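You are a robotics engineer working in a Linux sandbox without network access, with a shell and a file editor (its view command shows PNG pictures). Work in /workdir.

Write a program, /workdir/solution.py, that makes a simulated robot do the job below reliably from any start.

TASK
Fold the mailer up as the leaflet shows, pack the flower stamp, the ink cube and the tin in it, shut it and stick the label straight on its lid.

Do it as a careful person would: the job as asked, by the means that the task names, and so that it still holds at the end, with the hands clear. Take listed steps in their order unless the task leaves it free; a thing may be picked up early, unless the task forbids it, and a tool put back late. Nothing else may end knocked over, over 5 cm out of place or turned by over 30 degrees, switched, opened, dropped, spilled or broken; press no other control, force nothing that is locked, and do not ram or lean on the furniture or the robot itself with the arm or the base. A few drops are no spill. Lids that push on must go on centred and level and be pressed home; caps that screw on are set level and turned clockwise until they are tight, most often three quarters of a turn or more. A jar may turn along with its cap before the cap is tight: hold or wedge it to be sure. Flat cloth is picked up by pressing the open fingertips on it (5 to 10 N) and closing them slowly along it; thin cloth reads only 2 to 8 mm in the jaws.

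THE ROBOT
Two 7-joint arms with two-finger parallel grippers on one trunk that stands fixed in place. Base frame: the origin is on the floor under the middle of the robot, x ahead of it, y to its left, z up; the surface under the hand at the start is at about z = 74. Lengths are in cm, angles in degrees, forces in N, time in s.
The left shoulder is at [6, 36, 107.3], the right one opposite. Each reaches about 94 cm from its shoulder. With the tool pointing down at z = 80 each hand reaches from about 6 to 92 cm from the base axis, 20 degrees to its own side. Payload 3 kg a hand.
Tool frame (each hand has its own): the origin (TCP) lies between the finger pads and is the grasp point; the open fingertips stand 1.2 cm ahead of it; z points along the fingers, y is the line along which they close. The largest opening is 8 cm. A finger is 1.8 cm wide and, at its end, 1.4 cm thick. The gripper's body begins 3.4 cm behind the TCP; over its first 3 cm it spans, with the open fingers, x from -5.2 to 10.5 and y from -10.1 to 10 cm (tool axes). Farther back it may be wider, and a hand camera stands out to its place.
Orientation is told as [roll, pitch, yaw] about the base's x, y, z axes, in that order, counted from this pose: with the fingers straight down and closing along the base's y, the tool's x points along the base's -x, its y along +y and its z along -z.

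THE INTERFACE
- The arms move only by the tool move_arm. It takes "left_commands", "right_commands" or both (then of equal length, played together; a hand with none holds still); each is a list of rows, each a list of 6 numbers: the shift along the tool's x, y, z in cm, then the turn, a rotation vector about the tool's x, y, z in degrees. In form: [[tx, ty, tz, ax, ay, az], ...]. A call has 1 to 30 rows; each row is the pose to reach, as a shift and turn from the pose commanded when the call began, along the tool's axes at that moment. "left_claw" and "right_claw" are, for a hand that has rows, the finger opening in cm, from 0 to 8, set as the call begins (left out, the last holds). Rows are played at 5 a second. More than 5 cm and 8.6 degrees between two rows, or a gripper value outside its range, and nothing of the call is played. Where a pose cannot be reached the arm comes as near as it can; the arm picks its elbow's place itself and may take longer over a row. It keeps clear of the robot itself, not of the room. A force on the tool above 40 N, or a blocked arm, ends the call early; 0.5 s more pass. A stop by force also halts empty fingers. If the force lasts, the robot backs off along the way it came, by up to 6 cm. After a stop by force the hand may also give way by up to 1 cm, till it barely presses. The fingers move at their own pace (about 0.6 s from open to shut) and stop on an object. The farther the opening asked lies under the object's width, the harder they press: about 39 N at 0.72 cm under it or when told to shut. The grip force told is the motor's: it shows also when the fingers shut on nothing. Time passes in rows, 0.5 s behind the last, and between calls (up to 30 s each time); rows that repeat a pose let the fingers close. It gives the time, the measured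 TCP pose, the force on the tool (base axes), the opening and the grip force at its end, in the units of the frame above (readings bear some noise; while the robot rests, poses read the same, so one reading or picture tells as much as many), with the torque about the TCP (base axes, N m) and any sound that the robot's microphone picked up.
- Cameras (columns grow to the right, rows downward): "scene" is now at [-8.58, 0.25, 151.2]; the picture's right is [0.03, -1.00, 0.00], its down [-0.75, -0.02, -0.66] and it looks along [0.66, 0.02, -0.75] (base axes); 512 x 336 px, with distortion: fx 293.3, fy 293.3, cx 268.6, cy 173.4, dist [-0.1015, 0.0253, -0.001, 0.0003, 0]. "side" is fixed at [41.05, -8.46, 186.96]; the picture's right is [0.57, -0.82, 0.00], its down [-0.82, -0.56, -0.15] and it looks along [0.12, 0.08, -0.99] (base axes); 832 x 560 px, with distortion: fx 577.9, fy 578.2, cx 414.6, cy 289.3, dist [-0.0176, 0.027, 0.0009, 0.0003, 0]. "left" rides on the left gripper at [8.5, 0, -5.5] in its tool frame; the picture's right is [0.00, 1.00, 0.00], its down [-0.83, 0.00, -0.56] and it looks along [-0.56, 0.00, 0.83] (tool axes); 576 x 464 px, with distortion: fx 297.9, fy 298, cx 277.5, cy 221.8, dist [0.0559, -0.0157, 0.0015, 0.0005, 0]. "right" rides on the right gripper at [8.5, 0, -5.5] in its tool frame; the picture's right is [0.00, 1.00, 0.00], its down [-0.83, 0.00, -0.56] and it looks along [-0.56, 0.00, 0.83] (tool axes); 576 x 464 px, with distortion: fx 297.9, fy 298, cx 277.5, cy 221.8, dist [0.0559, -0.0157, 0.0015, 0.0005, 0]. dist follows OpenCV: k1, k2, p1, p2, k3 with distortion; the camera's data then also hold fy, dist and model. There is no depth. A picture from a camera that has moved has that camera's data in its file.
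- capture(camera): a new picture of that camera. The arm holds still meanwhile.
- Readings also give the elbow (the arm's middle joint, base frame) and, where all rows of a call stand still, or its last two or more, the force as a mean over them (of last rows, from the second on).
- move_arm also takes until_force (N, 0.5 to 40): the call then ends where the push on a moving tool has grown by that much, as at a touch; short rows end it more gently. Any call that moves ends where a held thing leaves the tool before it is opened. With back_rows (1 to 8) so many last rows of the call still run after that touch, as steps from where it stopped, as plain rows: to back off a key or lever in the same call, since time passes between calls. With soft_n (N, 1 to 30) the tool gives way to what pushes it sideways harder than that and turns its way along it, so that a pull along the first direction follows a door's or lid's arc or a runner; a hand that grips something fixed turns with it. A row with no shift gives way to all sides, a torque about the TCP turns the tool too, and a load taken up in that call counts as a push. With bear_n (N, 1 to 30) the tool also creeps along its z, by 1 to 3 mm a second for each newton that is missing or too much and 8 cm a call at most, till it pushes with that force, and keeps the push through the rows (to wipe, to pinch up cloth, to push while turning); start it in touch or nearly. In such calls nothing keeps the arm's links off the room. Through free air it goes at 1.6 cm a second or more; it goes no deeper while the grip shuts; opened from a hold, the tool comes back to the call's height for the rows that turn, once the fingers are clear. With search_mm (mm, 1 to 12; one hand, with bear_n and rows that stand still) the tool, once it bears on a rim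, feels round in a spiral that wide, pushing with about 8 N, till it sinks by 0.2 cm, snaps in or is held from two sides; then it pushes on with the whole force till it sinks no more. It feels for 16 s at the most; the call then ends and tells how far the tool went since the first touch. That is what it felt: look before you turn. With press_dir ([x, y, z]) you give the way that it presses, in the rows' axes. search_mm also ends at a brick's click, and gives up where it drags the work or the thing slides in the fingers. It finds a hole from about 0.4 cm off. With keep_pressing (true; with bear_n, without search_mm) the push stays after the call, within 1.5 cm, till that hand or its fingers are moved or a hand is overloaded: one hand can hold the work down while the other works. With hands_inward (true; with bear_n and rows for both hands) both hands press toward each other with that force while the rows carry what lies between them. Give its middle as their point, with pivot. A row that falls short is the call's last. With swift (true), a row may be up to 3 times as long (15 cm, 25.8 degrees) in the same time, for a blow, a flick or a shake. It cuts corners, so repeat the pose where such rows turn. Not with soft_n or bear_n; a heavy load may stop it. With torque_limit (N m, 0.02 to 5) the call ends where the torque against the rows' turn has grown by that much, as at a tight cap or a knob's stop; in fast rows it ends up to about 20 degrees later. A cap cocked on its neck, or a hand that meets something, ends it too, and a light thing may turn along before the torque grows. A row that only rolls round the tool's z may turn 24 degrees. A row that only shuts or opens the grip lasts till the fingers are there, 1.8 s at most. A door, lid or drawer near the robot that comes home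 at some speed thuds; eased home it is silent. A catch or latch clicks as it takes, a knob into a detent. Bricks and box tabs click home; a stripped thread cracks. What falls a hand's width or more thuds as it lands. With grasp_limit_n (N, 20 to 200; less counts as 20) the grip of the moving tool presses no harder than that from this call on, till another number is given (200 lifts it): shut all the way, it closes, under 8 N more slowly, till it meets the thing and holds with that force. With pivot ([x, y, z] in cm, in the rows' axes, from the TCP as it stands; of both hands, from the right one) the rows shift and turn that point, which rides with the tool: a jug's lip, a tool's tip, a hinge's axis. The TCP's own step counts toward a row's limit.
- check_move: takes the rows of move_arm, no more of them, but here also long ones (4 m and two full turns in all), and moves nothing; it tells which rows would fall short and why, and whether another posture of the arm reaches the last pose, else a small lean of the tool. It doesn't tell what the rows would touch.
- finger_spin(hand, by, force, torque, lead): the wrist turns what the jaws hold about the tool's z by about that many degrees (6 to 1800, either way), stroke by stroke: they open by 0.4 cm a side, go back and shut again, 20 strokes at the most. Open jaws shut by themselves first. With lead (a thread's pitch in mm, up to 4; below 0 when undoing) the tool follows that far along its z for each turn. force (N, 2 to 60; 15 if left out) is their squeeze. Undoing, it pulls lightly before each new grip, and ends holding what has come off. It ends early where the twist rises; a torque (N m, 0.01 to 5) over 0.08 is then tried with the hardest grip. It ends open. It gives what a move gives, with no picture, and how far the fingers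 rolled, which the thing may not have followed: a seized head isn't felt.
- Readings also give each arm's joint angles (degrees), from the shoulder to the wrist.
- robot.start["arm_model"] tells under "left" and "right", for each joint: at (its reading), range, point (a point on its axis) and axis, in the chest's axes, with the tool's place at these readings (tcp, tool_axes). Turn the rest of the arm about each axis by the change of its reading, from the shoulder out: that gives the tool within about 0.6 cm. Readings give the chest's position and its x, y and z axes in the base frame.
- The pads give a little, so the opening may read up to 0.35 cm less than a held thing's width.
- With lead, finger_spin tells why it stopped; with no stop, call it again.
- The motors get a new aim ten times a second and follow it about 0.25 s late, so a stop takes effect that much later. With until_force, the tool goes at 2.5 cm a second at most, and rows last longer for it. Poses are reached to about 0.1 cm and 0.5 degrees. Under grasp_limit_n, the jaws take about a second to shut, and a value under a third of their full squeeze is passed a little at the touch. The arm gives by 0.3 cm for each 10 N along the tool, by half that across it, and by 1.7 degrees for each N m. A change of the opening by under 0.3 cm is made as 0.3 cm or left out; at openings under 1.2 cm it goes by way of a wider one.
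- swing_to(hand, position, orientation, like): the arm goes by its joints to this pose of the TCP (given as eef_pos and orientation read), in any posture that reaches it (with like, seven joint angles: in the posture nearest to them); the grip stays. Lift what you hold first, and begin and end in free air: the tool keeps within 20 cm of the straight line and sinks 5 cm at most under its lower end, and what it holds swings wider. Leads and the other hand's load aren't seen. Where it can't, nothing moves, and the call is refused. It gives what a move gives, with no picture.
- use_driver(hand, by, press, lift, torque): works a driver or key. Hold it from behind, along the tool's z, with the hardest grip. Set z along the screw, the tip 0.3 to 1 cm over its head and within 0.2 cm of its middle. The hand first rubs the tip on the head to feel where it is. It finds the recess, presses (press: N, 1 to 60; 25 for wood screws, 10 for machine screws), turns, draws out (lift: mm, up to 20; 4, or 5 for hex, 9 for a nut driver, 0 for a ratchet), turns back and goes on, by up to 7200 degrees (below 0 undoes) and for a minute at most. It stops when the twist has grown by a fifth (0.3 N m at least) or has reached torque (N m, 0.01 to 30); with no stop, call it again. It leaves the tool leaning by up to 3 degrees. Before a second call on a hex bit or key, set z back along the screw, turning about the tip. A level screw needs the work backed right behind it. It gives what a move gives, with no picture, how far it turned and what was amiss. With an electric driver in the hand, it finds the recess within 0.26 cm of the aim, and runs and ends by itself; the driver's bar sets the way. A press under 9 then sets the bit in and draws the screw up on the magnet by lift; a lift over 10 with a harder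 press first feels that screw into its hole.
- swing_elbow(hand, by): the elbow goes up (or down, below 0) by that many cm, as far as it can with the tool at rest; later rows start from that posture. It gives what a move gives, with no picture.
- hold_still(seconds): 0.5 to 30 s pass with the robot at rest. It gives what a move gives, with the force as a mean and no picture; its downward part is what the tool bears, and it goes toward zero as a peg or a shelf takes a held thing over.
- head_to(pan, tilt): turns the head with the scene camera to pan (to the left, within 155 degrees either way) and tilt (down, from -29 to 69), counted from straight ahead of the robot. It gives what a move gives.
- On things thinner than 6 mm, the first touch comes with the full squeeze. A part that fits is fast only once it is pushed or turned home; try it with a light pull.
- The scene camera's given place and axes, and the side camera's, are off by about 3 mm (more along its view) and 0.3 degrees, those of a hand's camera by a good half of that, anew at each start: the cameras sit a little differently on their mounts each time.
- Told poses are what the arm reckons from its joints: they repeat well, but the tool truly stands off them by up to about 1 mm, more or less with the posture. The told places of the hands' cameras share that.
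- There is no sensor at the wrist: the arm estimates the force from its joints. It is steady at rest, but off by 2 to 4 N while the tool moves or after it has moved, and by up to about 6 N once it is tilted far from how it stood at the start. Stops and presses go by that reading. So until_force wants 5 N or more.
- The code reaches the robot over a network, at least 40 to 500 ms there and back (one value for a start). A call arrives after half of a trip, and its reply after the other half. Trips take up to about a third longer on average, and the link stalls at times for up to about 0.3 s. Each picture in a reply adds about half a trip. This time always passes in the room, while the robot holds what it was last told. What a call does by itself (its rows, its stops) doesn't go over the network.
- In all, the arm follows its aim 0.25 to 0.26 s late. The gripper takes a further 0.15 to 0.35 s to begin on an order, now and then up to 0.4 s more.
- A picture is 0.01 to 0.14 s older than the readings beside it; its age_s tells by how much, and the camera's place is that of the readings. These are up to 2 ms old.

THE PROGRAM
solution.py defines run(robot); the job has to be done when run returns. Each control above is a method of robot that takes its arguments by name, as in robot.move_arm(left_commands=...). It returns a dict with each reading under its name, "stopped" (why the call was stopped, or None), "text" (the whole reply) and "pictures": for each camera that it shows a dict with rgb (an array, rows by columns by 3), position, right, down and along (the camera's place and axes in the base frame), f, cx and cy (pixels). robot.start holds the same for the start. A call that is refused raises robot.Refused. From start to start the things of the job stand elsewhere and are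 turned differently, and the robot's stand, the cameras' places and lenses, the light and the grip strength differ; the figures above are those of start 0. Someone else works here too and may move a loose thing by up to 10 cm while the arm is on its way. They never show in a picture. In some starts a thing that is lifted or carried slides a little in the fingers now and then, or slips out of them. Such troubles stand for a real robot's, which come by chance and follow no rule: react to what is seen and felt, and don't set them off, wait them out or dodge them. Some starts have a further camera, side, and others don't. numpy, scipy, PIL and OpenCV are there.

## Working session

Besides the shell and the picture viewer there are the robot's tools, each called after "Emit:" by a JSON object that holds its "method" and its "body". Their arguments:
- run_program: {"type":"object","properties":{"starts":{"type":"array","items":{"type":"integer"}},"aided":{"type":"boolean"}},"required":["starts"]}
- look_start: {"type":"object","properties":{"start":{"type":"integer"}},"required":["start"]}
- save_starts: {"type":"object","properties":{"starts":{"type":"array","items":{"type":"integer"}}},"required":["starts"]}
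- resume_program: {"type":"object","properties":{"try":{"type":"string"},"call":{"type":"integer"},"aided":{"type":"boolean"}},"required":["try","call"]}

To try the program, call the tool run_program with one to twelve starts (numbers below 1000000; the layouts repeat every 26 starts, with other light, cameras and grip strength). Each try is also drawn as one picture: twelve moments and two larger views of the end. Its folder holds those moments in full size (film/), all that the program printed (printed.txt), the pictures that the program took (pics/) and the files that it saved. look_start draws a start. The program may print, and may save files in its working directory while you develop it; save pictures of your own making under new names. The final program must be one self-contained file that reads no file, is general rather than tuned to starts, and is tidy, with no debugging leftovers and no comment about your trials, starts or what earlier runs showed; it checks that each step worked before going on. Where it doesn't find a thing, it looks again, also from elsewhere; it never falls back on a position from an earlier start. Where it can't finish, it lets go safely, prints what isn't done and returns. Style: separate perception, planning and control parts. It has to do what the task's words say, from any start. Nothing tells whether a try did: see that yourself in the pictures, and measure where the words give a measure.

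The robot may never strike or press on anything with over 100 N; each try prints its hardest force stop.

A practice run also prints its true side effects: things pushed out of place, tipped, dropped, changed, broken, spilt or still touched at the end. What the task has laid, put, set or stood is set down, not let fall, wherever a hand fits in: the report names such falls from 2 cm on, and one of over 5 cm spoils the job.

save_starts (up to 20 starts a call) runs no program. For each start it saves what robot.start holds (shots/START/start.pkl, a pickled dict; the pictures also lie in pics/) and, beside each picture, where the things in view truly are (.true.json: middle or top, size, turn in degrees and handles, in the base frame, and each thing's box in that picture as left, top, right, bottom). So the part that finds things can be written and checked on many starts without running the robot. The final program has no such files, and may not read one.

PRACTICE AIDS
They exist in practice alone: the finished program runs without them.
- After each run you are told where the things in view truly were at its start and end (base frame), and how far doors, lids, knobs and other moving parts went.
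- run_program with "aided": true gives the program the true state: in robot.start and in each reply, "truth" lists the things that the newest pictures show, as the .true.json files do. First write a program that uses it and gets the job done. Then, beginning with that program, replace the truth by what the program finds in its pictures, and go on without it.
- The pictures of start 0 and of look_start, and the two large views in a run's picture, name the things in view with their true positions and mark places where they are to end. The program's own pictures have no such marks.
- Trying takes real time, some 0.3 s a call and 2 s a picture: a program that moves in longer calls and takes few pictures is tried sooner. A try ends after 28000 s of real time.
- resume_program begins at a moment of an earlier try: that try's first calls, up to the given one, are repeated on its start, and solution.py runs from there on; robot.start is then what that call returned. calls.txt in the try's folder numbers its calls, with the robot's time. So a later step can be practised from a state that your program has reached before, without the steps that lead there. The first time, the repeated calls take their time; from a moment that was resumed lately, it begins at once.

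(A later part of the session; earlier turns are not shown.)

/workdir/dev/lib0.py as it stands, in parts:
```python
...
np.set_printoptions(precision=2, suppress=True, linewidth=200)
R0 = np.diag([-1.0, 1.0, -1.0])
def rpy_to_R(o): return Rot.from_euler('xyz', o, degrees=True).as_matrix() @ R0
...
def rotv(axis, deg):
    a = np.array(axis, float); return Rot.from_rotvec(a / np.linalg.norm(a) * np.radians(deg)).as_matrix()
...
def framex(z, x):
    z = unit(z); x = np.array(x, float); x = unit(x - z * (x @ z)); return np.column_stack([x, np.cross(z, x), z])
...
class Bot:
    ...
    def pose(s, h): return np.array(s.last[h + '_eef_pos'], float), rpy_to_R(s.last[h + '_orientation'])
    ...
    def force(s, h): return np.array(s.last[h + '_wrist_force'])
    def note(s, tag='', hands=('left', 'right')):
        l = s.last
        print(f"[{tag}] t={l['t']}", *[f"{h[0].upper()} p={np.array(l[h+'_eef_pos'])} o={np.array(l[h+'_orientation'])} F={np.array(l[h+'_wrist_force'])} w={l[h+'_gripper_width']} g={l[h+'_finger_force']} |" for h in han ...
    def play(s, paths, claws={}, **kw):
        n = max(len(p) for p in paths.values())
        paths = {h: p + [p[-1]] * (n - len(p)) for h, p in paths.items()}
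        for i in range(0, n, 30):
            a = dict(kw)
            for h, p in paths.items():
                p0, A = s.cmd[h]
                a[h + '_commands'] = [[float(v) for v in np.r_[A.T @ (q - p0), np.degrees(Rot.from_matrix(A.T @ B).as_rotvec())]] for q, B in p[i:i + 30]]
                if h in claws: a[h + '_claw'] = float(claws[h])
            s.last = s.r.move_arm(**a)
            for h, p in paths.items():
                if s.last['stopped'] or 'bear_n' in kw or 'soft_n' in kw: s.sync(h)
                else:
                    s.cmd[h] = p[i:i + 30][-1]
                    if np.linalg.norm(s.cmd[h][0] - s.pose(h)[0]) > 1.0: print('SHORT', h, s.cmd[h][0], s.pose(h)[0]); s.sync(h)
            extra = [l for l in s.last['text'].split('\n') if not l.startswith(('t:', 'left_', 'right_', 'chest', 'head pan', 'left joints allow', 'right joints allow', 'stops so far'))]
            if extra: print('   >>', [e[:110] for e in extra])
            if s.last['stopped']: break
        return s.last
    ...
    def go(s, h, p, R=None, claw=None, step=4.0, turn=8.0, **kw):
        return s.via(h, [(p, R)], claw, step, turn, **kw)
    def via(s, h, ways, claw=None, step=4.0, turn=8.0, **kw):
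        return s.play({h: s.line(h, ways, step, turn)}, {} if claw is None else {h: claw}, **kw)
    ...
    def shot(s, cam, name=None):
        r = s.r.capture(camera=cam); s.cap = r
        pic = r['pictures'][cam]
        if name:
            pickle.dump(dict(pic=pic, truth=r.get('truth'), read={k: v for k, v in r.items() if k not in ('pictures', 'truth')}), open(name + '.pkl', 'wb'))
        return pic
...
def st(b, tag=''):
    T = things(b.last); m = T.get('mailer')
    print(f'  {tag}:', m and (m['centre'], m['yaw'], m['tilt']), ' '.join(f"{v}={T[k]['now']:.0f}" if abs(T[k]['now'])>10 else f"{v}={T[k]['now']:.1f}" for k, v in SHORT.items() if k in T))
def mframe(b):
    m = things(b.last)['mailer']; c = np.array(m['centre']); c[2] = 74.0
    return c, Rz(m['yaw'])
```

Emit:
{"method": "run_program", "body": {"starts": [4], "aided": true}}

```text
start 4: the program ran to its end; ended at 33 s after 24 calls; force stops 0; side effects: kit box is still touched; picture: runs/006_start4/film.png
truly, at the start (base frame, cm): mailer middle [54.6, -9.7, 74.1], turned -95.0 degrees; flower stamp middle [54.9, 19.7, 75.8], turned 156.0 degrees; mailer inside top [55.0, -9.8, 74.2], turned -95.0 degrees; ink cube middle [58.8, 27.0, 75.8], turned 146.0 degrees; tin middle [62.7, 34.3, 75.7], turned 152.0 degrees; label middle [62.4, -38.6, 81.5], turned -98.0 degrees; project board middle [58.8, 27.0, 74.4], turned 152.0 degrees; mailer right wall top middle [53.3, -24.7, 74.1], turned to 0.0 degrees (shut 90.0, open 0.0); mailer right inner wall middle [53.0, -28.0, 74.1], turned to 0.0 degrees (shut 90.0, open 0.0); mailer right outer wall middle [53.6, -21.4, 74.1], turned to -0.0 degrees (shut 90.0, open 0.0); mailer right back ear middle [62.4, -21.4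, 74.1], turned to 0.0 degrees (shut 90.0, open 0.0); mailer right front ear middle [44.9, -19.9, 74.1], turned to -0.0 degrees (shut 90.0, open 0.0); label feeder middle [66.6, -39.2, 77.7], turned -98.0 degrees; mailer back wall middle [63.5, -10.5, 74.1], turned to -0.0 degrees (shut 90.0, open 0.0); mailer right lid wing middle [71.6, -21.3, 74.1], turned to 0.0 degrees (shut 90.0, open 0.0); mailer left inner wall middle [56.1, 8.5, 74.1], turned to 0.0 degrees (shut 90.0, open 0.0)
truly, at the end (base frame, cm): mailer middle [54.6, -9.7, 74.1], turned -95.0 degrees; flower stamp middle [54.9, 19.7, 75.8], turned 156.0 degrees; mailer inside top [55.0, -9.8, 74.2], turned -95.0 degrees; ink cube middle [58.8, 27.0, 75.8], turned 146.0 degrees; tin middle [62.7, 34.3, 75.7], turned 152.0 degrees; label middle [62.4, -38.6, 81.5], turned -98.0 degrees; mailer left inner wall middle [56.2, 8.5, 74.1], turned to -0.0 degrees (shut 90.0, open 0.0); mailer right outer wall middle [53.6, -21.4, 74.1], turned to 0.0 degrees (shut 90.0, open 0.0); mailer left wall top middle [55.9, 5.3, 74.1], turned to -0.0 degrees (shut 90.0, open 0.0); mailer front wall middle [45.7, -9.0, 74.1], turned to 0.0 degrees (shut 90.0, open 0.0); mailer back wall middle [63.5, -10.5, 74.1], turned to 0.0 degrees (shut 90.0, open 0.0); mailer left outer wall middle [55.6, 1.9, 74.1], turned to 0.0 degrees (shut 90.0, open 0.0); mailer right wall top middle [53.3, -24.7, 74.1], turned to -0.0 degrees (shut 90.0, open 0.0); mailer right back ear middle [62.4, -21.4, 74.1], turned to 0.0 degrees (shut 90.0, open 0.0); mailer right front ear middle [44.9, -19.9, 74.1], turned to 0.0 degrees (shut 90.0, open 0.0); mailer right inner wall middle [53.1, -28.0, 74.1], turned to -0.0 degrees (shut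 90.0, open 0.0)
truly, parts that move: mailer right wall top turns from 90 (shut) to 0 (open) degrees: 0 at the start, 0 to 0 on the way, -0 at the end; mailer right inner wall turns from 90 (shut) to 0 (open) degrees: 0 at the start, 0 to 0 on the way, -0 at the end; mailer right outer wall turns from 90 (shut) to 0 (open) degrees: -0 at the start, -0 to -0 on the way, 0 at the end; mailer right back ear turns from 90 (shut) to 0 (open) degrees: 0 at the start, 0 to 0 on the way, 0 at the end; mailer right front ear turns from 90 (shut) to 0 (open) degrees: -0 at the start, -0 to -0 on the way, 0 at the end; mailer back wall turns from 90 (shut) to 0 (open) degrees: -0 at the start, -0 to -0 on the way, 0 at the end; mailer right lid wing turns from 90 (shut) to 0 (open) degrees: 0 at the start, 0 to 0 on the way, 0 at the end; mailer left inner wall turns from 90 (shut) to 0 (open) degrees: 0 at the start, 0 to 0 on the way, -0 at the end
1   0.1 -95.1] F=[-0.2  0.6 -0.3] w=0.0 g=26.5 | R p=[ 54.23 -13.69  75.49] o=[ 0.2  0.  84.9] F=[-2.3  0.2 10.9] w=0.0 g=27.3 |
  : ([54.6, -9.7, 74.1], -95.0, 0) F=0.0 B=0.0 Lo=0.0 Lt=-0.0 Li=-0.0 Lbe=0.0 Ro=0.0 Rt=-0.0 Rfe=0.0 Rbe=0.0
[x21.7] t=22.5 L p=[56.52 11.91 76.08] o=[ -0.1   0.1 -95.1] F=[-0.9  1.2  0. ] w=0.0 g=27.5 | R p=[ 54.23 -13.69  75.49] o=[ 0.2  0.  84.9] F=[-2.2  0.1 11. ] w=0.0 g=27.3 |
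  : ([54.6, -9.7, 74.1], -95.0, 0) F=0.0 B=0.0 Lo=0.0 Lt=-0.0 Li=-0.0 Lbe=0.0 Ro=0.0 Rt=-0.0 Rfe=0.0 Rbe=0.0
[dz0.1] t=23.6 L p=[56.52 11.93 76.21] o=[ -0.1   0.1 -95.1] F=[0.7 1.  0.8] w=0.0 g=28.0 | R p=[ 54.23 -13.69  75.49] o=[ 0.1  0.  84.9] F=[-3.4 -0.7 13.9] w=0.0 g=27.1 |
  : ([54.6, -9.7, 74.1], -95.0, 0) F=0.0 B=0.0 Lo=0.0 Lt=-0.0 Li=-0.0 Lbe=0.0 Ro=0.0 Rt=-0.0 Rfe=0.0 Rbe=0.0
[dz0.2] t=24.7 L p=[56.49 11.93 76.32] o=[ -0.1   0.1 -95.1] F=[-0.7  1.   0.9] w=0.0 g=27.1 | R p=[ 54.24 -13.69  75.49] o=[ 0.2  0.  84.9] F=[-2.1  0.2 10.5] w=0.0 g=27.1 |
  : ([54.6, -9.7, 74.1], -95.0, 0) F=0.0 B=0.0 Lo=0.0 Lt=-0.0 Li=-0.0 Lbe=0.0 Ro=0.0 Rt=-0.0 Rfe=0.0 Rbe=0.0
[dz0.4] t=25.7 L p=[56.59 11.94 76.46] o=[ -0.1   0.1 -95.1] F=[-0.7 -0.6  1.1] w=0.0 g=27.5 | R p=[ 54.24 -13.68  75.49] o=[ 0.2  0.  84.9] F=[-3.5 -0.7 13.3] w=0.0 g=27.4 |
  : ([54.6, -9.7, 74.1], -95.0, 0) F=0.0 B=0.0 Lo=0.0 Lt=-0.0 Li=-0.0 Lbe=0.0 Ro=0.0 Rt=-0.0 Rfe=0.0 Rbe=0.0
[dz0.8] t=27.0 L p=[56.54 11.93 76.88] o=[  0.    0.1 -95.1] F=[1.9 1.7 0.8] w=0.0 g=27.1 | R p=[ 54.24 -13.68  75.49] o=[ 0.2  0.  84.9] F=[-2.4  0.  10.9] w=0.0 g=27.1 |
  : ([54.6, -9.7, 74.1], -95.0, 0) F=0.0 B=0.0 Lo=0.0 Lt=-0.0 Li=-0.0 Lbe=0.0 Ro=0.0 Rt=-0.0 Rfe=0.0 Rbe=0.0
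[dz1.2] t=28.3 L p=[56.51 11.93 77.23] o=[ -0.1   0.1 -95.1] F=[-2.1  1.4  0.8] w=0.0 g=26.8 | R p=[ 54.24 -13.68  75.49] o=[ 0.1  0.  84.9] F=[-3.2 -0.3 13. ] w=0.0 g=27.3 |
  : ([54.6, -9.7, 74.1], -95.0, 0) F=0.0 B=0.0 Lo=0.0 Lt=-0.0 Li=-0.0 Lbe=0.0 Ro=0.0 Rt=-0.0 Rfe=0.0 Rbe=0.0
[dz2] t=29.8 L p=[56.56 11.75 78.1 ] o=[ -0.1   0.1 -95.1] F=[-0.7  0.9  2.1] w=0.0 g=27.2 | R p=[ 54.27 -13.66  75.48] o=[ 0.2  0.  84.9] F=[-3.4  0.5 12.6] w=0.0 g=26.7 |
  : ([54.6, -9.7, 74.1], -95.0, 0) F=0.0 B=0.0 Lo=0.0 Lt=-0.0 Li=-0.0 Lbe=0.0 Ro=0.0 Rt=-0.0 Rfe=0.0 Rbe=0.0
[dz3] t=31.4 L p=[56.48 11.58 79.05] o=[ -0.1   0.1 -95.1] F=[ 0.6  0.7 -1.3] w=0.0 g=27.3 | R p=[ 54.27 -13.66  75.48] o=[ 0.1 -0.1 84.9] F=[-2.5  1.9 12.3] w=0.0 g=27.3 |
  : ([54.6, -9.7, 74.1], -95.0, 0) F=0.0 B=0.0 Lo=0.0 Lt=-0.0 Li=-0.0 Ro=0.0 Rt=-0.0 Ri=-0.0 Rfe=0.0 Rbe=0.0
```

```bash
cd /workdir; cat $(ls -d runs/* | tail -1)/printed.txt | cut -c1-220 | head -34
```

```text
[above] t=4.1 L p=[56.64 13.25 76.95] o=[ -0.1   0.1 -95.1] F=[0.1 0.5 1.1] w=0.0 g=27.1 | R p=[ 54.19 -13.7   76.48] o=[ 0.3  0.  85. ] F=[-0.3 -0.1  0.8] w=0.0 g=27.0 |
   >> ['stopped in row 6 (right hand): the force on the tool changed by as much as was asked; the commanded pose now l']
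[touchR] t=6.2 L p=[56.64 13.25 76.99] o=[ -0.1   0.1 -95.1] F=[ 0.3 -0.1  0.6] w=0.0 g=27.0 | R p=[ 54.19 -13.71  75.5 ] o=[ 0.2  0.  84.9] F=[0.2 1.3 3.9] w=0.0 g=26.9 |
[hold] t=8.1 L p=[56.63 13.25 77.  ] o=[ -0.1   0.1 -95.1] F=[ 0.3 -0.1  0.6] w=0.0 g=26.8 | R p=[ 54.19 -13.71  75.49] o=[ 0.2  0.  84.9] F=[-2.6 -0.1 11. ] w=0.0 g=26.9 |
   >> ['stopped in row 8 (left hand): the force on the tool changed by as much as was asked; the commanded pose now li']
[touchL] t=10.5 L p=[56.57 13.24 76.08] o=[ -0.1   0.1 -95.1] F=[1.4 0.7 0.5] w=0.0 g=27.1 | R p=[ 54.21 -13.7   75.49] o=[ 0.1  0.  84.9] F=[-3.1 -0.3 13.2] w=0.0 g=27.1 |
[still] t=11.8 L p=[56.58 13.24 76.1 ] o=[ -0.1   0.1 -95.1] F=[1.4 0.7 0.4] w=0.0 g=27.2 | R p=[ 54.21 -13.7   75.49] o=[ 0.1  0.  84.9] F=[-3.4 -0.5 13.5] w=0.0 g=27.1 |
  : ([54.6, -9.7, 74.1], -95.0, 0) F=0.0 B=0.0 Lo=0.0 Lt=-0.0 Li=-0.0 Ro=0.0 Rt=-0.0 Rfe=0.0 Rbe=0.0
[x22.6] t=12.9 L p=[56.67 12.81 76.12] o=[ -0.1   0.1 -95.1] F=[ 0.6  0.1 -0.6] w=0.0 g=27.1 | R p=[ 54.21 -13.7   75.49] o=[ 0.2  0.  84.9] F=[-1.9  0.5 10. ] w=0.0 g=27.9 |
  : ([54.6, -9.7, 74.1], -95.0, 0) F=0.0 B=0.0 Lo=0.0 Lt=-0.0 Li=-0.0 Ro=0.0 Rt=-0.0 Ri=-0.0 Rfe=0.0 Rbe=0.0
[x22.5] t=14.0 L p=[56.6  12.7  76.13] o=[ -0.1   0.1 -95.1] F=[0.9 0.7 0.4] w=0.0 g=27.2 | R p=[ 54.22 -13.69  75.49] o=[ 0.2  0.  84.9] F=[-2.4  0.2 10.9] w=0.0 g=27.0 |
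  : ([54.6, -9.7, 74.1], -95.0, 0) F=0.0 B=0.0 Lo=0.0 Lt=-0.0 Li=-0.0 Ro=0.0 Rt=-0.0 Ri=-0.0 Rfe=0.0 Rbe=0.0
[x22.4] t=15.0 L p=[56.59 12.62 76.13] o=[ -0.1   0.1 -95.1] F=[1.2 1.8 0.7] w=0.0 g=27.0 | R p=[ 54.22 -13.69  75.49] o=[ 0.2  0.  84.9] F=[-2.4  0.2 11. ] w=0.0 g=27.3 |
  : ([54.6, -9.7, 74.1], -95.0, 0) F=0.0 B=0.0 Lo=0.0 Lt=-0.0 Li=-0.0 Ro=0.0 Rt=-0.0 Ri=-0.0 Rfe=0.0 Rbe=0.0
[x22.3] t=16.1 L p=[56.55 12.52 76.03] o=[ -0.1   0.1 -95.1] F=[0.4 2.  1.4] w=0.0 g=27.2 | R p=[ 54.22 -13.69  75.49] o=[ 0.1  0.  84.9] F=[-3.5 -0.8 13.9] w=0.0 g=27.4 |
  : ([54.6, -9.7, 74.1], -95.0, 0) F=0.0 B=0.0 Lo=0.0 Lt=-0.0 Li=-0.0 Ro=0.0 Rt=-0.0 Ri=-0.0 Rfe=0.0 Rbe=0.0
[x22.2] t=17.2 L p=[56.56 12.42 76.04] o=[ -0.1   0.1 -95.1] F=[0.7 1.5 1. ] w=0.0 g=26.9 | R p=[ 54.22 -13.69  75.49] o=[ 0.2  0.  84.9] F=[-2.4  0.3 10.9] w=0.0 g=27.1 |
  : ([54.6, -9.7, 74.1], -95.0, 0) F=0.0 B=0.0 Lo=0.0 Lt=-0.0 Li=-0.0 Ro=0.0 Rt=-0.0 Ri=-0.0 Rfe=0.0 Rbe=0.0
[x22.1] t=18.2 L p=[56.51 12.33 76.06] o=[ -0.1   0.1 -95.1] F=[0.6 1.  0.6] w=0.0 g=26.9 | R p=[ 54.22 -13.69  75.49] o=[ 0.2  0.  84.9] F=[-2.3  0.2 10.9] w=0.0 g=26.8 |
  : ([54.6, -9.7, 74.1], -95.0, 0) F=0.0 B=0.0 Lo=0.0 Lt=-0.0 Li=-0.0 Lbe=0.0 Ro=0.0 Rt=-0.0 Rfe=0.0 Rbe=0.0
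[x22.0] t=19.3 L p=[56.63 12.22 76.05] o=[ -0.1   0.1 -95.1] F=[ 1.  -1.3  0.5] w=0.0 g=27.3 | R p=[ 54.23 -13.69  75.49] o=[ 0.2  0.  84.9] F=[-2.9 -0.2 11.9] w=0.0 g=26.7 |
  : ([54.6, -9.7, 74.1], -95.0, 0) F=0.0 B=0.0 Lo=0.0 Lt=-0.0 Li=-0.0 Lbe=0.0 Ro=0.0 Rt=-0.0 Rfe=0.0 Rbe=0.0
[x21.9] t=20.4 L p=[56.58 12.12 76.07] o=[ -0.1   0.1 -95.1] F=[0.9 0.3 0.8] w=0.0 g=27.3 | R p=[ 54.23 -13.69  75.49] o=[ 0.2  0.  84.9] F=[-2.3  0.3 10.9] w=0.0 g=27.5 |
  : ([54.6, -9.7, 74.1], -95.0, 0) F=0.0 B=0.0 Lo=0.0 Lt=-0.0 Li=-0.0 Lbe=0.0 Ro=0.0 Rt=-0.0 Rfe=0.0 Rbe=0.0
[x21.8] t=21.5 L p=[56.55 11.99 76.06] o=[ -0.1   0.1 -95.1] F=[-0.2  0.6 -0.3] w=0.0 g=26.5 | R p=[ 54.23 -13.69  75.49] o=[ 0.2  0.  84.9] F=[-2.3  0.2 10.9] w=0.0 g=27.3 |
  : ([54.6, -9.7, 74.1], -95.0, 0) F=0.0 B=0.0 Lo=0.0 Lt=-0.0 Li=-0.0 Lbe=0.0 Ro=0.0 Rt=-0.0 Rfe=0.0 Rbe=0.0
[x21.7] t=22.5 L p=[56.52 11.91 76.08] o=[ -0.1   0.1 -95.1] F=[-0.9  1.2  0. ] w=0.0 g=27.5 | R p=[ 54.23 -13.69  75.49] o=[ 0.2  0.  84.9] F=[-2.2  0.1 11. ] w=0.0 g=27.3 |
  : ([54.6, -9.7, 74.1], -95.0, 0) F=0.0 B=0.0 Lo=0.0 Lt=-0.0 Li=-0.0 Lbe=0.0 Ro=0.0 Rt=-0.0 Rfe=0.0 Rbe=0.0
[dz0.1] t=23.6 L p=[56.52 11.93 76.21] o=[ -0.1   0.1 -95.1] F=[0.7 1.  0.8] w=0.0 g=28.0 | R p=[ 54.23 -13.69  75.49] o=[ 0.1  0.  84.9] F=[-3.4 -0.7 13.9] w=0.0 g=27.1 |
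  : ([54.6, -9.7, 74.1], -95.0, 0) F=0.0 B=0.0 Lo=0.0 Lt=-0.0 Li=-0.0 Lbe=0.0 Ro=0.0 Rt=-0.0 Rfe=0.0 Rbe=0.0
[dz0.2] t=24.7 L p=[56.49 11.93 76.32] o=[ -0.1   0.1 -95.1] F=[-0.7  1.   0.9] w=0.0 g=27.1 | R p=[ 54.24 -13.69  75.49] o=[ 0.2  0.  84.9] F=[-2.1  0.2 10.5] w=0.0 g=27.1 |
  : ([54.6, -9.7, 74.1], -95.0, 0) F=0.0 B=0.0 Lo=0.0 Lt=-0.0 Li=-0.0 Lbe=0.0 Ro=0.0 Rt=-0.0 Rfe=0.0 Rbe=0.0
[dz0.4] t=25.7 L p=[56.59 11.94 76.46] o=[ -0.1   0.1 -95.1] F=[-0.7 -0.6  1.1] w=0.0 g=27.5 | R p=[ 54.24 -13.68  75.49] o=[ 0.2  0.  84.9] F=[-3.5 -0.7 13.3] w=0.0 g=27.4 |
  : ([54.6, -9.7, 74.1], -95.0, 0) F=0.0 B=0.0 Lo=0.0 Lt=-0.0 Li=-0.0 Lbe=0.0 Ro=0.0 Rt=-0.0 Rfe=0.0 Rbe=0.0
```

```bash
cd /workdir; python3 - <<'E'
s=open('dev/lib0.py').read()
s=s.replace("R0 = np.diag","""_log = open('log.txt', 'w')
_print = print
def print(*a): _print(*a, file=_log, flush=True)
R0 = np.diag""",1)
open('dev/lib0.py','w').write(s)
E
cat > L <<'E'
#!/bin/bash
# show log of the latest run
d=$(ls -d /workdir/runs/* | tail -${1:-1} | head -1); echo $d $(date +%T); cat $d/log.txt | cut -c1-${2:-200}
E
chmod +x L
cat > dev/e2.py <<'E'
def run(robot):
    b = Bot(robot)
    c, M = mframe(b); W = lambda x, y, z=0: c + M @ np.array([x, y, z]); ex, ey, ez = M.T
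    RL = framex([0, 0, -1], -ey); RR = framex([0, 0, -1], ey)
    b.go('left', [40, 25, 100], RL, 0)
    b.via('right', [(W(4, 4, 22), framex([0,0,-1], ex)), (W(4, 4, 15), RR), (W(4, 4, 2.5), RR)], 0)
    b.go('right', W(4, 4, 0.5), step=0.25, until_force=6); b.note('touchR')
    b.play({'right': [b.cmd['right']] * 5}, bear_n=12, keep_pressing=True); b.note('hold')
    b.via('left', [(W(-5, -13.5, 20), RL), (W(-5, -13.5, 2), RL)]); b.note('above')
    b.go('left', W(-5, -13.5, 0.5), step=0.2, until_force=6); b.note('touchL')
    z = b.pose('left')[0][2] - 74
    for x in np.arange(13.2, 12.2, -0.1):
        b.go('left', W(-5, -x, z)); b.note(f'x{x:.1f}', ['left']); st(b)
        if b.force('left') @ -ey > 7: break
    for dz in (0.1, 0.2, 0.4, 0.8, 1.2, 2, 3):
        b.go('left', W(-5, -x + (6.15 - np.sqrt(6.15**2 - dz**2)), z + dz), step=0.3); b.note(f'dz{dz}', ['left']); st(b)
    b.shot('left', 'l'); b.shot('right', 'r')
E
cat dev/lib0.py dev/e2.py > solution.py
```

```text
(no output)
```

Emit:
{"method": "run_program", "body": {"starts": [4], "aided": true}}

```text
start 4: the program crashed; ended at 17 s after 7 calls; force stops 0; side effects: kit box is still touched; picture: runs/007_start4/film.png
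truly, at the start (base frame, cm): mailer middle [54.6, -9.7, 74.1], turned -95.0 degrees; flower stamp middle [54.9, 19.7, 75.8], turned 156.0 degrees; mailer inside top [55.0, -9.8, 74.2], turned -95.0 degrees; ink cube middle [58.8, 27.0, 75.8], turned 146.0 degrees; tin middle [62.7, 34.3, 75.7], turned 152.0 degrees; label middle [62.4, -38.6, 81.5], turned -98.0 degrees; project board middle [58.8, 27.0, 74.4], turned 152.0 degrees; mailer right wall top middle [53.3, -24.7, 74.1], turned to 0.0 degrees (shut 90.0, open 0.0); mailer right inner wall middle [53.0, -28.0, 74.1], turned to 0.0 degrees (shut 90.0, open 0.0); mailer right outer wall middle [53.6, -21.4, 74.1], turned to -0.0 degrees (shut 90.0, open 0.0); mailer right back ear middle [62.4, -21.4, 74.1], turned to 0.0 degrees (shut 90.0, open 0.0); mailer right front ear middle [44.9, -19.9, 74.1], turned to -0.0 degrees (shut 90.0, open 0.0); label feeder middle [66.6, -39.2, 77.7], turned -98.0 degrees; mailer back wall middle [63.5, -10.5, 74.1], turned to -0.0 degrees (shut 90.0, open 0.0); mailer right lid wing middle [71.6, -21.3, 74.1], turned to 0.0 degrees (shut 90.0, open 0.0); mailer left inner wall middle [56.1, 8.5, 74.1], turned to 0.0 degrees (shut 90.0, open 0.0)
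truly, at the end (base frame, cm): mailer middle [54.6, -9.7, 74.1], turned -95.0 degrees; flower stamp middle [54.9, 19.7, 75.8], turned 156.0 degrees; mailer inside top [55.0, -9.8, 74.2], turned -95.0 degrees; ink cube middle [58.8, 27.0, 75.8], turned 146.0 degrees; tin middle [62.7, 34.3, 75.7], turned 152.0 degrees; label middle [62.4, -38.6, 81.5], turned -98.0 degrees; mailer back wall middle [63.6, -10.5, 74.1], turned to 0.0 degrees (shut 90.0, open 0.0); mailer right back ear middle [62.5, -21.4, 74.1], turned to 0.0 degrees (shut 90.0, open 0.0); mailer right outer wall middle [53.6, -21.4, 74.1], turned to 0.0 degrees (shut 90.0, open 0.0); mailer right wall top middle [53.3, -24.7, 74.1], turned to -0.0 degrees (shut 90.0, open 0.0); mailer front wall middle [45.7, -9.0, 74.1], turned to 0.0 degrees (shut 90.0, open 0.0); mailer lid middle [72.3, -11.2, 74.1], turned to -0.0 degrees (shut 90.0, open 0.0); mailer right front ear middle [44.9, -19.9, 74.1], turned to 0.0 degrees (shut 90.0, open 0.0); mailer right inner wall middle [53.1, -28.0, 74.1], turned to -0.0 degrees (shut 90.0, open 0.0); mailer right lid wing middle [71.6, -21.3, 74.1], turned to 0.0 degrees (shut 90.0, open 0.0); mailer left back ear middle [64.3, 0.4, 74.1], turned to 0.0 degrees (shut 90.0, open 0.0)
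truly, parts that move: mailer right wall top turns from 90 (shut) to 0 (open) degrees: 0 at the start, 0 to 0 on the way, -0 at the end; mailer right inner wall turns from 90 (shut) to 0 (open) degrees: 0 at the start, 0 to 0 on the way, -0 at the end; mailer right outer wall turns from 90 (shut) to 0 (open) degrees: -0 at the start, -0 to -0 on the way, 0 at the end; mailer right back ear turns from 90 (shut) to 0 (open) degrees: 0 at the start, 0 to 0 on the way, 0 at the end; mailer right front ear turns from 90 (shut) to 0 (open) degrees: -0 at the start, -0 to -0 on the way, 0 at the end; mailer back wall turns from 90 (shut) to 0 (open) degrees: -0 at the start, -0 to -0 on the way, 0 at the end; mailer right lid wing turns from 90 (shut) to 0 (open) degrees: 0 at the start, 0 to 0 on the way, 0 at the end; mailer left inner wall turns from 90 (shut) to 0 (open) degrees: 0 at the start, 0 to 0 on the way, 0 at the end
Traceback (most recent call last):
  File "solution.py", line 96, in run
    b.go('left', W(-5, -13.5, 0.5), step=0.2, until_force=6); b.note('touchL')
    ~~~~^^^^^^^^^^^^^^^^^^^^^^^^^^^^^^^^^^^^^^^^^^^^^^^^^^^^
  File "solution.py", line 58, in go
    return s.via(h, [(p, R)], claw, step, turn, **kw)
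           ~~~~~^^^^^^^^^^^^^^^^^^^^^^^^^^^^^^^^^^^^^
  File "solution.py", line 60, in via
    return s.play({h: s.line(h, ways, step, turn)}, {} if claw is None else {h: claw}, **kw)
           ~~~~~~^^^^^^^^^^^^^^^^^^^^^^^^^^^^^^^^^^^^^^^^^^^^^^^^^^^^^^^^^^^^^^^^^^^^^^^^^^^
  File "solution.py", line 42, in play
    s.last = s.r.move_arm(**a)
             ~~~~~~~~~~~~^^^^^
Refused: row 1 steps farther than a row can; nothing moved
```

```bash
cd /workdir; ./L 1 170
```

```text
/workdir/runs/007_start4 01:43:36
   >> ['stopped in row 7 (right hand): the force on the tool changed by as much as was asked; the commanded pose now l']
[touchR] t=10.4 L p=[40.07 25.03 99.99] o=[ 0.3  0.  -5. ] F=[0.2 0.4 1.9] w=0.0 g=27.2 | R p=[ 58.2  -14.09  75.5 ] o=[  0.   -0.1 175. ] F=[ 1.2 -0.1  0.3] w=0.0 g=27.2
[hold] t=12.3 L p=[ 40.04  25.03 100.  ] o=[ 0.3 -0.1 -5. ] F=[0.2 0.4 1.8] w=0.0 g=27.1 | R p=[ 58.22 -14.08  75.48] o=[  0.   0. 175.] F=[-3.8 -2.1 12.1] w=0.0 g=27.2 |
SHORT left [41.59 -3.54 76.  ] [41.48 -0.64 94.45]
   >> ['left hand out of reach, approached as far as the arm can: row 8 (row 8: the arm would meet the other arm; shor']
[above] t=14.8 L p=[41.48 -0.64 94.45] o=[ 0.4  0.  -5. ] F=[0.3 1.8 1.8] w=0.0 g=27.1 | R p=[ 58.25 -14.06  75.48] o=[ -0.1   0.  175. ] F=[-2.7 -1.3 11.8] w=0.0 g=27.2 
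SHORT left [41.51 -1.5  88.52] [41.46 -0.65 94.48]
   >> ['left hand out of reach, approached as far as the arm can: row 2 (row 2: the arm would meet the other arm; shor']
```

```bash
cd /workdir; python3 - <<'E'
s=open('dev/lib0.py').read()
s=s.replace("if s.last['stopped']: break","if s.last['stopped'] or 'out of reach' in s.last['text']: break")
s=s.replace("e[:110]","e[:190] if 'as was asked' not in e else 'touch'")
open('dev/lib0.py','w').write(s)
E
cat > dev/e2.py <<'E'
def run(robot):
    b = Bot(robot)
    c, M = mframe(b); W = lambda x, y, z=0: c + M @ np.array([x, y, z]); ex, ey, ez = M.T
    RL = rotv(ex, -15) @ framex([0, 0, -1], ey); RR = framex([0, 0, -1], -ey)
    b.via('right', [(W(-4, -15, 25), RR), (W(-4, -13.5, 2), RR)], 0); b.note('above')
    b.via('left', [(W(-2, 14, 15), RL), (W(-2, 4, 2.5), RL)], 0)
    b.go('left', W(-2, 4, 0.5), step=0.25, until_force=6); b.note('touchL')
    b.play({'left': [b.cmd['left']] * 5}, bear_n=12, keep_pressing=True); b.note('hold')
    b.go('right', W(-4, -13.5, 0.5), step=0.2, until_force=6); b.note('touchR')
    z = b.pose('right')[0][2] - 74
    for x in np.arange(13.2, 12.2, -0.1):
        b.go('right', W(-4, -x, z)); b.note(f'x{x:.1f}', ['right']); st(b)
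        if b.force('right') @ -ey > 7: break
    for dz in (0.1, 0.2, 0.4, 0.8, 1.2, 2, 3):
        b.go('right', W(-4, -x + (6.15 - np.sqrt(6.15**2 - dz**2)), z + dz), step=0.3); b.note(f'dz{dz}', ['right']); st(b)
    b.shot('left', 'l'); b.shot('right', 'r')
E
cat dev/lib0.py dev/e2.py > solution.py
```

```text
(no output)
```

Emit:
{"method": "run_program", "body": {"starts": [5], "aided": true}}

```text
start 5: the program ran to its end; ended at 27 s after 20 calls; force stops 0; side effects: kit box is still touched; kit box front is still touched; picture: runs/008_start5/film.png
truly, at the start (base frame, cm): mailer middle [54.8, -21.4, 74.1], turned -13.0 degrees; flower stamp middle [63.0, 15.7, 75.8], turned -111.0 degrees; mailer inside top [54.9, -21.0, 74.2], turned -13.0 degrees; ink cube middle [55.4, 19.2, 75.8], turned -121.0 degrees; tin middle [47.9, 22.7, 75.7], turned -115.0 degrees; label middle [59.8, -49.3, 81.5], turned -66.0 degrees; project board middle [55.4, 19.2, 74.4], turned -115.0 degrees; mailer tuck flap middle [60.8, 4.2, 74.1], turned to -0.0 degrees (shut 90.0, open 0.0); label feeder middle [63.8, -47.6, 77.7], turned -66.0 degrees; mailer front wall middle [52.7, -30.1, 74.1], turned to 0.0 degrees (shut 90.0, open 0.0); mailer right front ear middle [63.4, -32.5, 74.1], turned to -0.0 degrees (shut 90.0, open 0.0); mailer left lid wing middle [49.0, -1.7, 74.1], turned to 0.0 degrees (shut 90.0, open 0.0); mailer lid middle [58.8, -4.1, 74.1], turned to 0.0 degrees (shut 90.0, open 0.0); mailer right outer wall middle [66.2, -24.1, 74.1], turned to -0.0 degrees (shut 90.0, open 0.0); mailer right wall top middle [69.4, -24.9, 74.1], turned to 0.0 degrees (shut 90.0, open 0.0); mailer left front ear middle [42.1, -27.5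, 74.1], turned to -0.0 degrees (shut 90.0, open 0.0)
truly, at the end (base frame, cm): mailer middle [54.9, -21.5, 74.1], turned -13.0 degrees; flower stamp middle [63.0, 15.7, 75.8], turned -111.0 degrees; mailer inside top [55.0, -21.1, 74.2], turned -13.0 degrees; ink cube middle [55.4, 19.2, 75.8], turned -121.0 degrees; tin middle [47.9, 22.7, 75.7], turned -115.0 degrees; label middle [59.8, -49.3, 81.5], turned -66.0 degrees; mailer back wall middle [57.0, -12.8, 74.1], turned to 0.0 degrees (shut 90.0, open 0.0); mailer front wall middle [52.9, -29.8, 75.6], turned to 28.7 degrees (shut 90.0, open 0.0); mailer left front ear middle [42.3, -27.2, 75.5], turned to -0.0 degrees (shut 90.0, open 0.0); mailer left back ear middle [46.3, -10.4, 74.1], turned to 0.0 degrees (shut 90.0, open 0.0); mailer left outer wall middle [43.5, -18.8, 74.1], turned to 0.0 degrees (shut 90.0, open 0.0); mailer left wall top middle [40.3, -18.1, 74.1], turned to -0.0 degrees (shut 90.0, open 0.0); mailer right back ear middle [67.6, -15.5, 74.1], turned to 0.0 degrees (shut 90.0, open 0.0); mailer lid middle [59.0, -4.2, 74.1], turned to 0.0 degrees (shut 90.0, open 0.0); mailer right outer wall middle [66.3, -24.2, 74.1], turned to 0.0 degrees (shut 90.0, open 0.0); mailer right front ear middle [63.6, -32.2, 75.5], turned to -0.0 degrees (shut 90.0, open 0.0)
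truly, parts that move: mailer tuck flap turns from 90 (shut) to 0 (open) degrees: -0 at the start, -0 to -0 on the way, -0 at the end; mailer front wall turns from 90 (shut) to 0 (open) degrees: 0 at the start, 0 to 28.7 on the way, 28.7 at the end; mailer right front ear turns from 90 (shut) to 0 (open) degrees: -0 at the start, -0 to -0 on the way, -0 at the end; mailer left lid wing turns from 90 (shut) to 0 (open) degrees: 0 at the start, 0 to 0 on the way, 0 at the end; mailer lid turns from 90 (shut) to 0 (open) degrees: 0 at the start, 0 to 0 on the way, 0 at the end; mailer right outer wall turns from 90 (shut) to 0 (open) degrees: -0 at the start, -0 to -0 on the way, 0 at the end; mailer right wall top turns from 90 (shut) to 0 (open) degrees: 0 at the start, 0 to 0 on the way, 0 at the end; mailer left front ear turns from 90 (shut) to 0 (open) degrees: -0 at the start, -0 to -0 on the way, -0 at the end
```

```bash
cd /workdir; ./L 1 170
```

```text
/workdir/runs/008_start5 01:46:48
[above] t=3.9 L p=[ 58.28  16.31 103.56] o=[0.2 0.  0. ] F=[ 0.8 -1.9 -0.2] w=7.99 g=0.0 | R p=[ 47.81 -33.65  76.06] o=[-0.1  0.  76.9] F=[-0.3  0.  -1.3] w=0.0 g=29.9 |
   >> ['touch']
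[touchL] t=10.1 L p=[ 53.78 -17.08  75.63] o=[  -0.1  -15.  -102.8] F=[ 1.6 -1.2  0.7] w=0.0 g=30.2 | R p=[ 47.8  -33.69  75.97] o=[-0.1  0.  76.8] F=[0.4 1.8 0.3] w=0.0 
[hold] t=11.8 L p=[ 53.89 -17.24  75.61] o=[   0.2  -15.  -102.8] F=[1.5 0.6 9.2] w=0.0 g=29.5 | R p=[ 47.79 -33.68  75.98] o=[-0.1  0.  76.8] F=[0.4 1.8 0.3] w=0.0 g=29.
   >> ['touch']
[touchR] t=13.7 L p=[ 53.89 -17.24  75.61] o=[   0.2  -15.  -102.8] F=[ 0.5  3.2 11.6] w=0.0 g=29.6 | R p=[ 47.74 -33.66  75.23] o=[-0.1  0.  76.8] F=[0.4 0.5 1.4] w=0.0 
[x13.2] t=14.6 R p=[ 47.94 -33.43  75.25] o=[-0.1  0.  76.8] F=[ 0.1  0.2 -1.3] w=0.0 g=30.0 |
  : ([54.9, -21.6, 74.1], -13.0, 0) F=0.0 B=0.0 lid=-0.0 Lo=0.0 Lt=-0.0 Lfe=0.0 Lbe=0.0 Ro=0.0 Rfe=-0.0 Rbe=0.0
[x13.1] t=15.5 R p=[ 48.   -33.29  75.24] o=[-0.1  0.  76.8] F=[ 0.7 -0.4  1. ] w=0.0 g=29.9 |
  : ([54.9, -21.6, 74.1], -13.0, 0) F=0.0 B=0.0 lid=-0.0 Lo=0.0 Lt=-0.0 Lfe=0.0 Lbe=0.0 Ro=0.0 Rfe=-0.0 Rbe=0.0
[x13.0] t=16.4 R p=[ 48.01 -33.22  75.24] o=[-0.1  0.  76.8] F=[ 0.4 -1.7 -1.2] w=0.0 g=30.3 |
  : ([54.9, -21.6, 74.1], -13.0, 0) F=0.0 B=0.0 lid=-0.0 Lo=0.0 Lt=-0.0 Lfe=0.0 Lbe=0.0 Ro=0.0 Rfe=-0.0 Rbe=0.0
[x12.9] t=17.2 R p=[ 48.04 -33.22  75.24] o=[ 0.   0.  76.8] F=[-1.1 -3.4 -1.3] w=0.0 g=30.0 |
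  : ([54.9, -21.6, 74.1], -13.0, 0) F=0.0 B=0.0 lid=-0.0 Lo=0.0 Lt=-0.0 Lfe=0.0 Lbe=0.0 Ro=0.0 Rfe=-0.0 Rbe=0.0
[x12.8] t=18.1 R p=[ 48.03 -33.22  75.25] o=[-0.1  0.1 76.7] F=[ 0.  -6.4 -1.4] w=0.0 g=29.3 |
  : ([54.9, -21.6, 74.1], -13.0, 0) F=0.1 B=0.0 lid=-0.0 Lo=0.0 Lt=-0.0 Lfe=0.0 Lbe=0.0 Ro=0.0 Rfe=-0.0 Rbe=0.0
[x12.7] t=19.0 R p=[ 48.02 -33.19  75.24] o=[-0.1  0.1 76.7] F=[-0.9 -8.8 -1.1] w=0.0 g=29.9 |
  : ([54.9, -21.6, 74.1], -13.0, 0) F=0.0 B=0.0 lid=-0.0 Lo=0.0 Lt=-0.0 Lfe=0.0 Lbe=0.0 Ro=0.0 Rfe=-0.0 Rbe=0.0
[dz0.1] t=19.9 R p=[ 48.01 -33.18  75.24] o=[ 0.   0.2 76.7] F=[-0.9 -8.6 -1. ] w=0.0 g=29.3 |
  : ([54.9, -21.6, 74.1], -13.0, 0) F=0.0 B=0.0 lid=-0.0 Lo=0.0 Lt=-0.0 Lfe=0.0 Lbe=0.0 Ro=0.0 Rfe=-0.0 Rbe=0.0
[dz0.2] t=20.8 R p=[ 48.   -33.16  75.35] o=[ 0.1  0.2 76.7] F=[-3.7 -8.7 -0.5] w=0.0 g=30.0 |
  : ([54.9, -21.6, 74.1], -13.0, 0) F=0.9 B=0.0 lid=-0.0 Lo=0.0 Lt=-0.0 Lfe=0.0 Lbe=0.0 Ro=0.0 Rfe=-0.0 Rbe=0.0
[dz0.4] t=21.6 R p=[ 48.04 -33.15  75.63] o=[ 0.1  0.2 76.7] F=[-3.8 -8.5 -1.3] w=0.0 g=29.1 |
  : ([54.9, -21.6, 74.1], -13.0, 0) F=3.5 B=0.0 lid=-0.0 Lo=0.0 Lt=-0.0 Lfe=0.0 Lbe=0.0 Ro=0.0 Rfe=-0.0 Rbe=0.0
[dz0.8] t=22.7 R p=[ 48.03 -33.1   76.02] o=[-0.1  0.2 76.7] F=[ 0.1 -8.3 -1.4] w=0.0 g=30.0 |
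  : ([54.9, -21.6, 74.1], -13.0, 0) F=7.1 B=0.0 lid=0.0 Lo=0.0 Lt=-0.0 Lfe=0.0 Lbe=0.0 Ro=0.0 Rfe=-0.0 Rbe=0.0
[dz1.2] t=23.8 R p=[ 48.03 -33.01  76.38] o=[ 0.   0.2 76.7] F=[-0.8 -8.3 -1.8] w=0.0 g=29.4 |
  : ([54.9, -21.5, 74.1], -13.0, 0) F=11 B=0.0 lid=0.0 Lo=0.0 Lt=-0.0 Lfe=0.0 Lbe=0.0 Ro=0.0 Rfe=-0.0 Rbe=0.0
[dz2] t=25.1 R p=[ 48.1  -32.83  77.19] o=[-0.1  0.2 76.7] F=[-1.7 -7.4 -0.9] w=0.0 g=29.7 |
  : ([54.9, -21.5, 74.1], -13.0, 0) F=18 B=0.0 lid=0.0 Lo=0.0 Lt=-0.0 Lfe=0.0 Lbe=0.0 Ro=0.0 Rfe=-0.0 Rbe=0.0
[dz3] t=26.6 R p=[ 48.21 -32.38  78.28] o=[-0.1  0.1 76.7] F=[-1.7 -7.2 -0.4] w=0.0 g=30.1 |
  : ([54.9, -21.5, 74.1], -13.0, 0) F=29 B=0.0 lid=0.0 Lo=0.0 Lt=-0.0 Lfe=-0.0 Lbe=0.0 Ro=0.0 Rfe=-0.0 Rbe=0.0
```

```bash
cd /workdir; cat runs/008_start5/calls.txt | tail -5; cat > dev/e3.py <<'E'
def run(robot):
    b = Bot(robot)
    c, M = mframe(b); W = lambda x, y, z=0: c + M @ np.array([x, y, z]); ex, ey, ez = M.T
    RR = framex([0, 0, -1], -ey)
    def tip(y, z, lean):   # pose with the fingertip's inner edge at (y, z)
        R = rotv(ex, lean) @ RR
        return W(-2, y, z) - R @ np.array([-0.9, 0, 1.2]), R
    def at(a, r=4.5):
        a = np.radians(a); return -5.85 - r * np.cos(a) - 0.075 * np.sin(a), 0.075 + r * np.sin(a)
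    st(b, 'start')
    b.via('right', [tip(-10.9, 2.9, 0), tip(-10.3, 2.8, 0), tip(*at(45), 0)], step=0.7); st(b, 'at45')
    for a0, a1 in ((45, 60), (60, 75), (75, 90), (90, 105), (105, 120), (120, 135)):
        b.via('right', [tip(*at(a), 20) for a in np.arange(max(a0 - 40, 25), a0 + 1, 8)[::-1]], step=1); st(b, 'rel')
        b.via('right', [tip(*at(a), 20) for a in list(np.arange(max(a0 - 40, 25), a1, 8)) + [a1]], step=1); st(b, f'at{a1}'); b.note()
    b.via('right', [tip(*at(a), 20) for a in np.arange(45, 135, 8)[::-1]], step=1); st(b, 'rel')
    b.last = robot.hold_still(seconds=10); st(b, 'wait')
    b.last = robot.hold_still(seconds=20); st(b, 'wait')
    b.shot('left', 'l'); b.shot('right', 'r')
E
cat dev/lib0.py dev/e3.py > solution.py
```

```text
16 23.8 s move_arm
17 25.1 s move_arm
18 26.6 s move_arm
19 26.7 s capture
20 27.0 s capture
```

Emit:
{"method": "resume_program", "body": {"try": "runs/008_start5", "call": 18, "aided": true}}

```text
start 5: the program ran to its end; ended at 88 s after 18 calls; force stops 0; side effects: kit box is still touched; picture: runs/009_start5/film.png
truly, at the start (base frame, cm): mailer middle [54.8, -21.4, 74.1], turned -13.0 degrees; flower stamp middle [63.0, 15.7, 75.8], turned -111.0 degrees; mailer inside top [54.9, -21.0, 74.2], turned -13.0 degrees; ink cube middle [55.4, 19.2, 75.8], turned -121.0 degrees; tin middle [47.9, 22.7, 75.7], turned -115.0 degrees; label middle [59.8, -49.3, 81.5], turned -66.0 degrees; project board middle [55.4, 19.2, 74.4], turned -115.0 degrees; mailer tuck flap middle [60.8, 4.2, 74.1], turned to -0.0 degrees (shut 90.0, open 0.0); label feeder middle [63.8, -47.6, 77.7], turned -66.0 degrees; mailer front wall middle [52.7, -30.1, 74.1], turned to 0.0 degrees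 (shut 90.0, open 0.0); mailer right front ear middle [63.4, -32.5, 74.1], turned to -0.0 degrees (shut 90.0, open 0.0); mailer left lid wing middle [49.0, -1.7, 74.1], turned to 0.0 degrees (shut 90.0, open 0.0); mailer lid middle [58.8, -4.1, 74.1], turned to 0.0 degrees (shut 90.0, open 0.0); mailer right outer wall middle [66.2, -24.1, 74.1], turned to -0.0 degrees (shut 90.0, open 0.0); mailer right wall top middle [69.4, -24.9, 74.1], turned to 0.0 degrees (shut 90.0, open 0.0); mailer left front ear middle [42.1, -27.5, 74.1], turned to -0.0 degrees (shut 90.0, open 0.0)
truly, at the end (base frame, cm): mailer middle [55.0, -21.5, 74.1], turned -13.0 degrees; flower stamp middle [63.0, 15.7, 75.8], turned -111.0 degrees; mailer inside top [55.1, -21.1, 74.2], turned -13.0 degrees; ink cube middle [55.4, 19.2, 75.8], turned -121.0 degrees; tin middle [47.9, 22.7, 75.7], turned -115.0 degrees; label middle [59.8, -49.3, 81.5], turned -66.0 degrees; mailer front wall middle [53.1, -30.2, 74.5], turned to 8.2 degrees (shut 90.0, open 0.0); mailer back wall middle [57.0, -12.8, 74.1], turned to 0.0 degrees (shut 90.0, open 0.0); mailer left front ear middle [42.4, -27.7, 74.5], turned to -0.0 degrees (shut 90.0, open 0.0); mailer left back ear middle [46.3, -10.6, 74.1], turned to 0.0 degrees (shut 90.0, open 0.0); mailer left outer wall middle [43.6, -19.0, 74.1], turned to 0.0 degrees (shut 90.0, open 0.0); mailer right front ear middle [63.8, -32.5, 74.5], turned to -0.0 degrees (shut 90.0, open 0.0); mailer left wall top middle [40.4, -18.2, 74.1], turned to -0.0 degrees (shut 90.0, open 0.0); mailer right back ear middle [67.6, -15.3, 74.1], turned to 0.0 degrees (shut 90.0, open 0.0); mailer lid middle [58.9, -4.2, 74.1], turned to -0.0 degrees (shut 90.0, open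 0.0); mailer right outer wall middle [66.4, -24.1, 74.1], turned to 0.1 degrees (shut 90.0, open 0.0)
truly, parts that move: mailer tuck flap turns from 90 (shut) to 0 (open) degrees: -0 at the start, -0 to -0 on the way, -0 at the end; mailer front wall turns from 90 (shut) to 0 (open) degrees: 0 at the start, 0 to 28.7 on the way, 8.2 at the end; mailer right front ear turns from 90 (shut) to 0 (open) degrees: -0 at the start, -0 to -0 on the way, -0 at the end; mailer left lid wing turns from 90 (shut) to 0 (open) degrees: 0 at the start, 0 to 0 on the way, 0 at the end; mailer lid turns from 90 (shut) to 0 (open) degrees: 0 at the start, 0 to 0 on the way, -0 at the end; mailer right outer wall turns from 90 (shut) to 0 (open) degrees: -0 at the start, -0 to 0.1 on the way, 0.1 at the end; mailer right wall top turns from 90 (shut) to 0 (open) degrees: 0 at the start, 0 to 0 on the way, 0 at the end; mailer left front ear turns from 90 (shut) to 0 (open) degrees: -0 at the start, -0 to -0 on the way, -0 at the end
```

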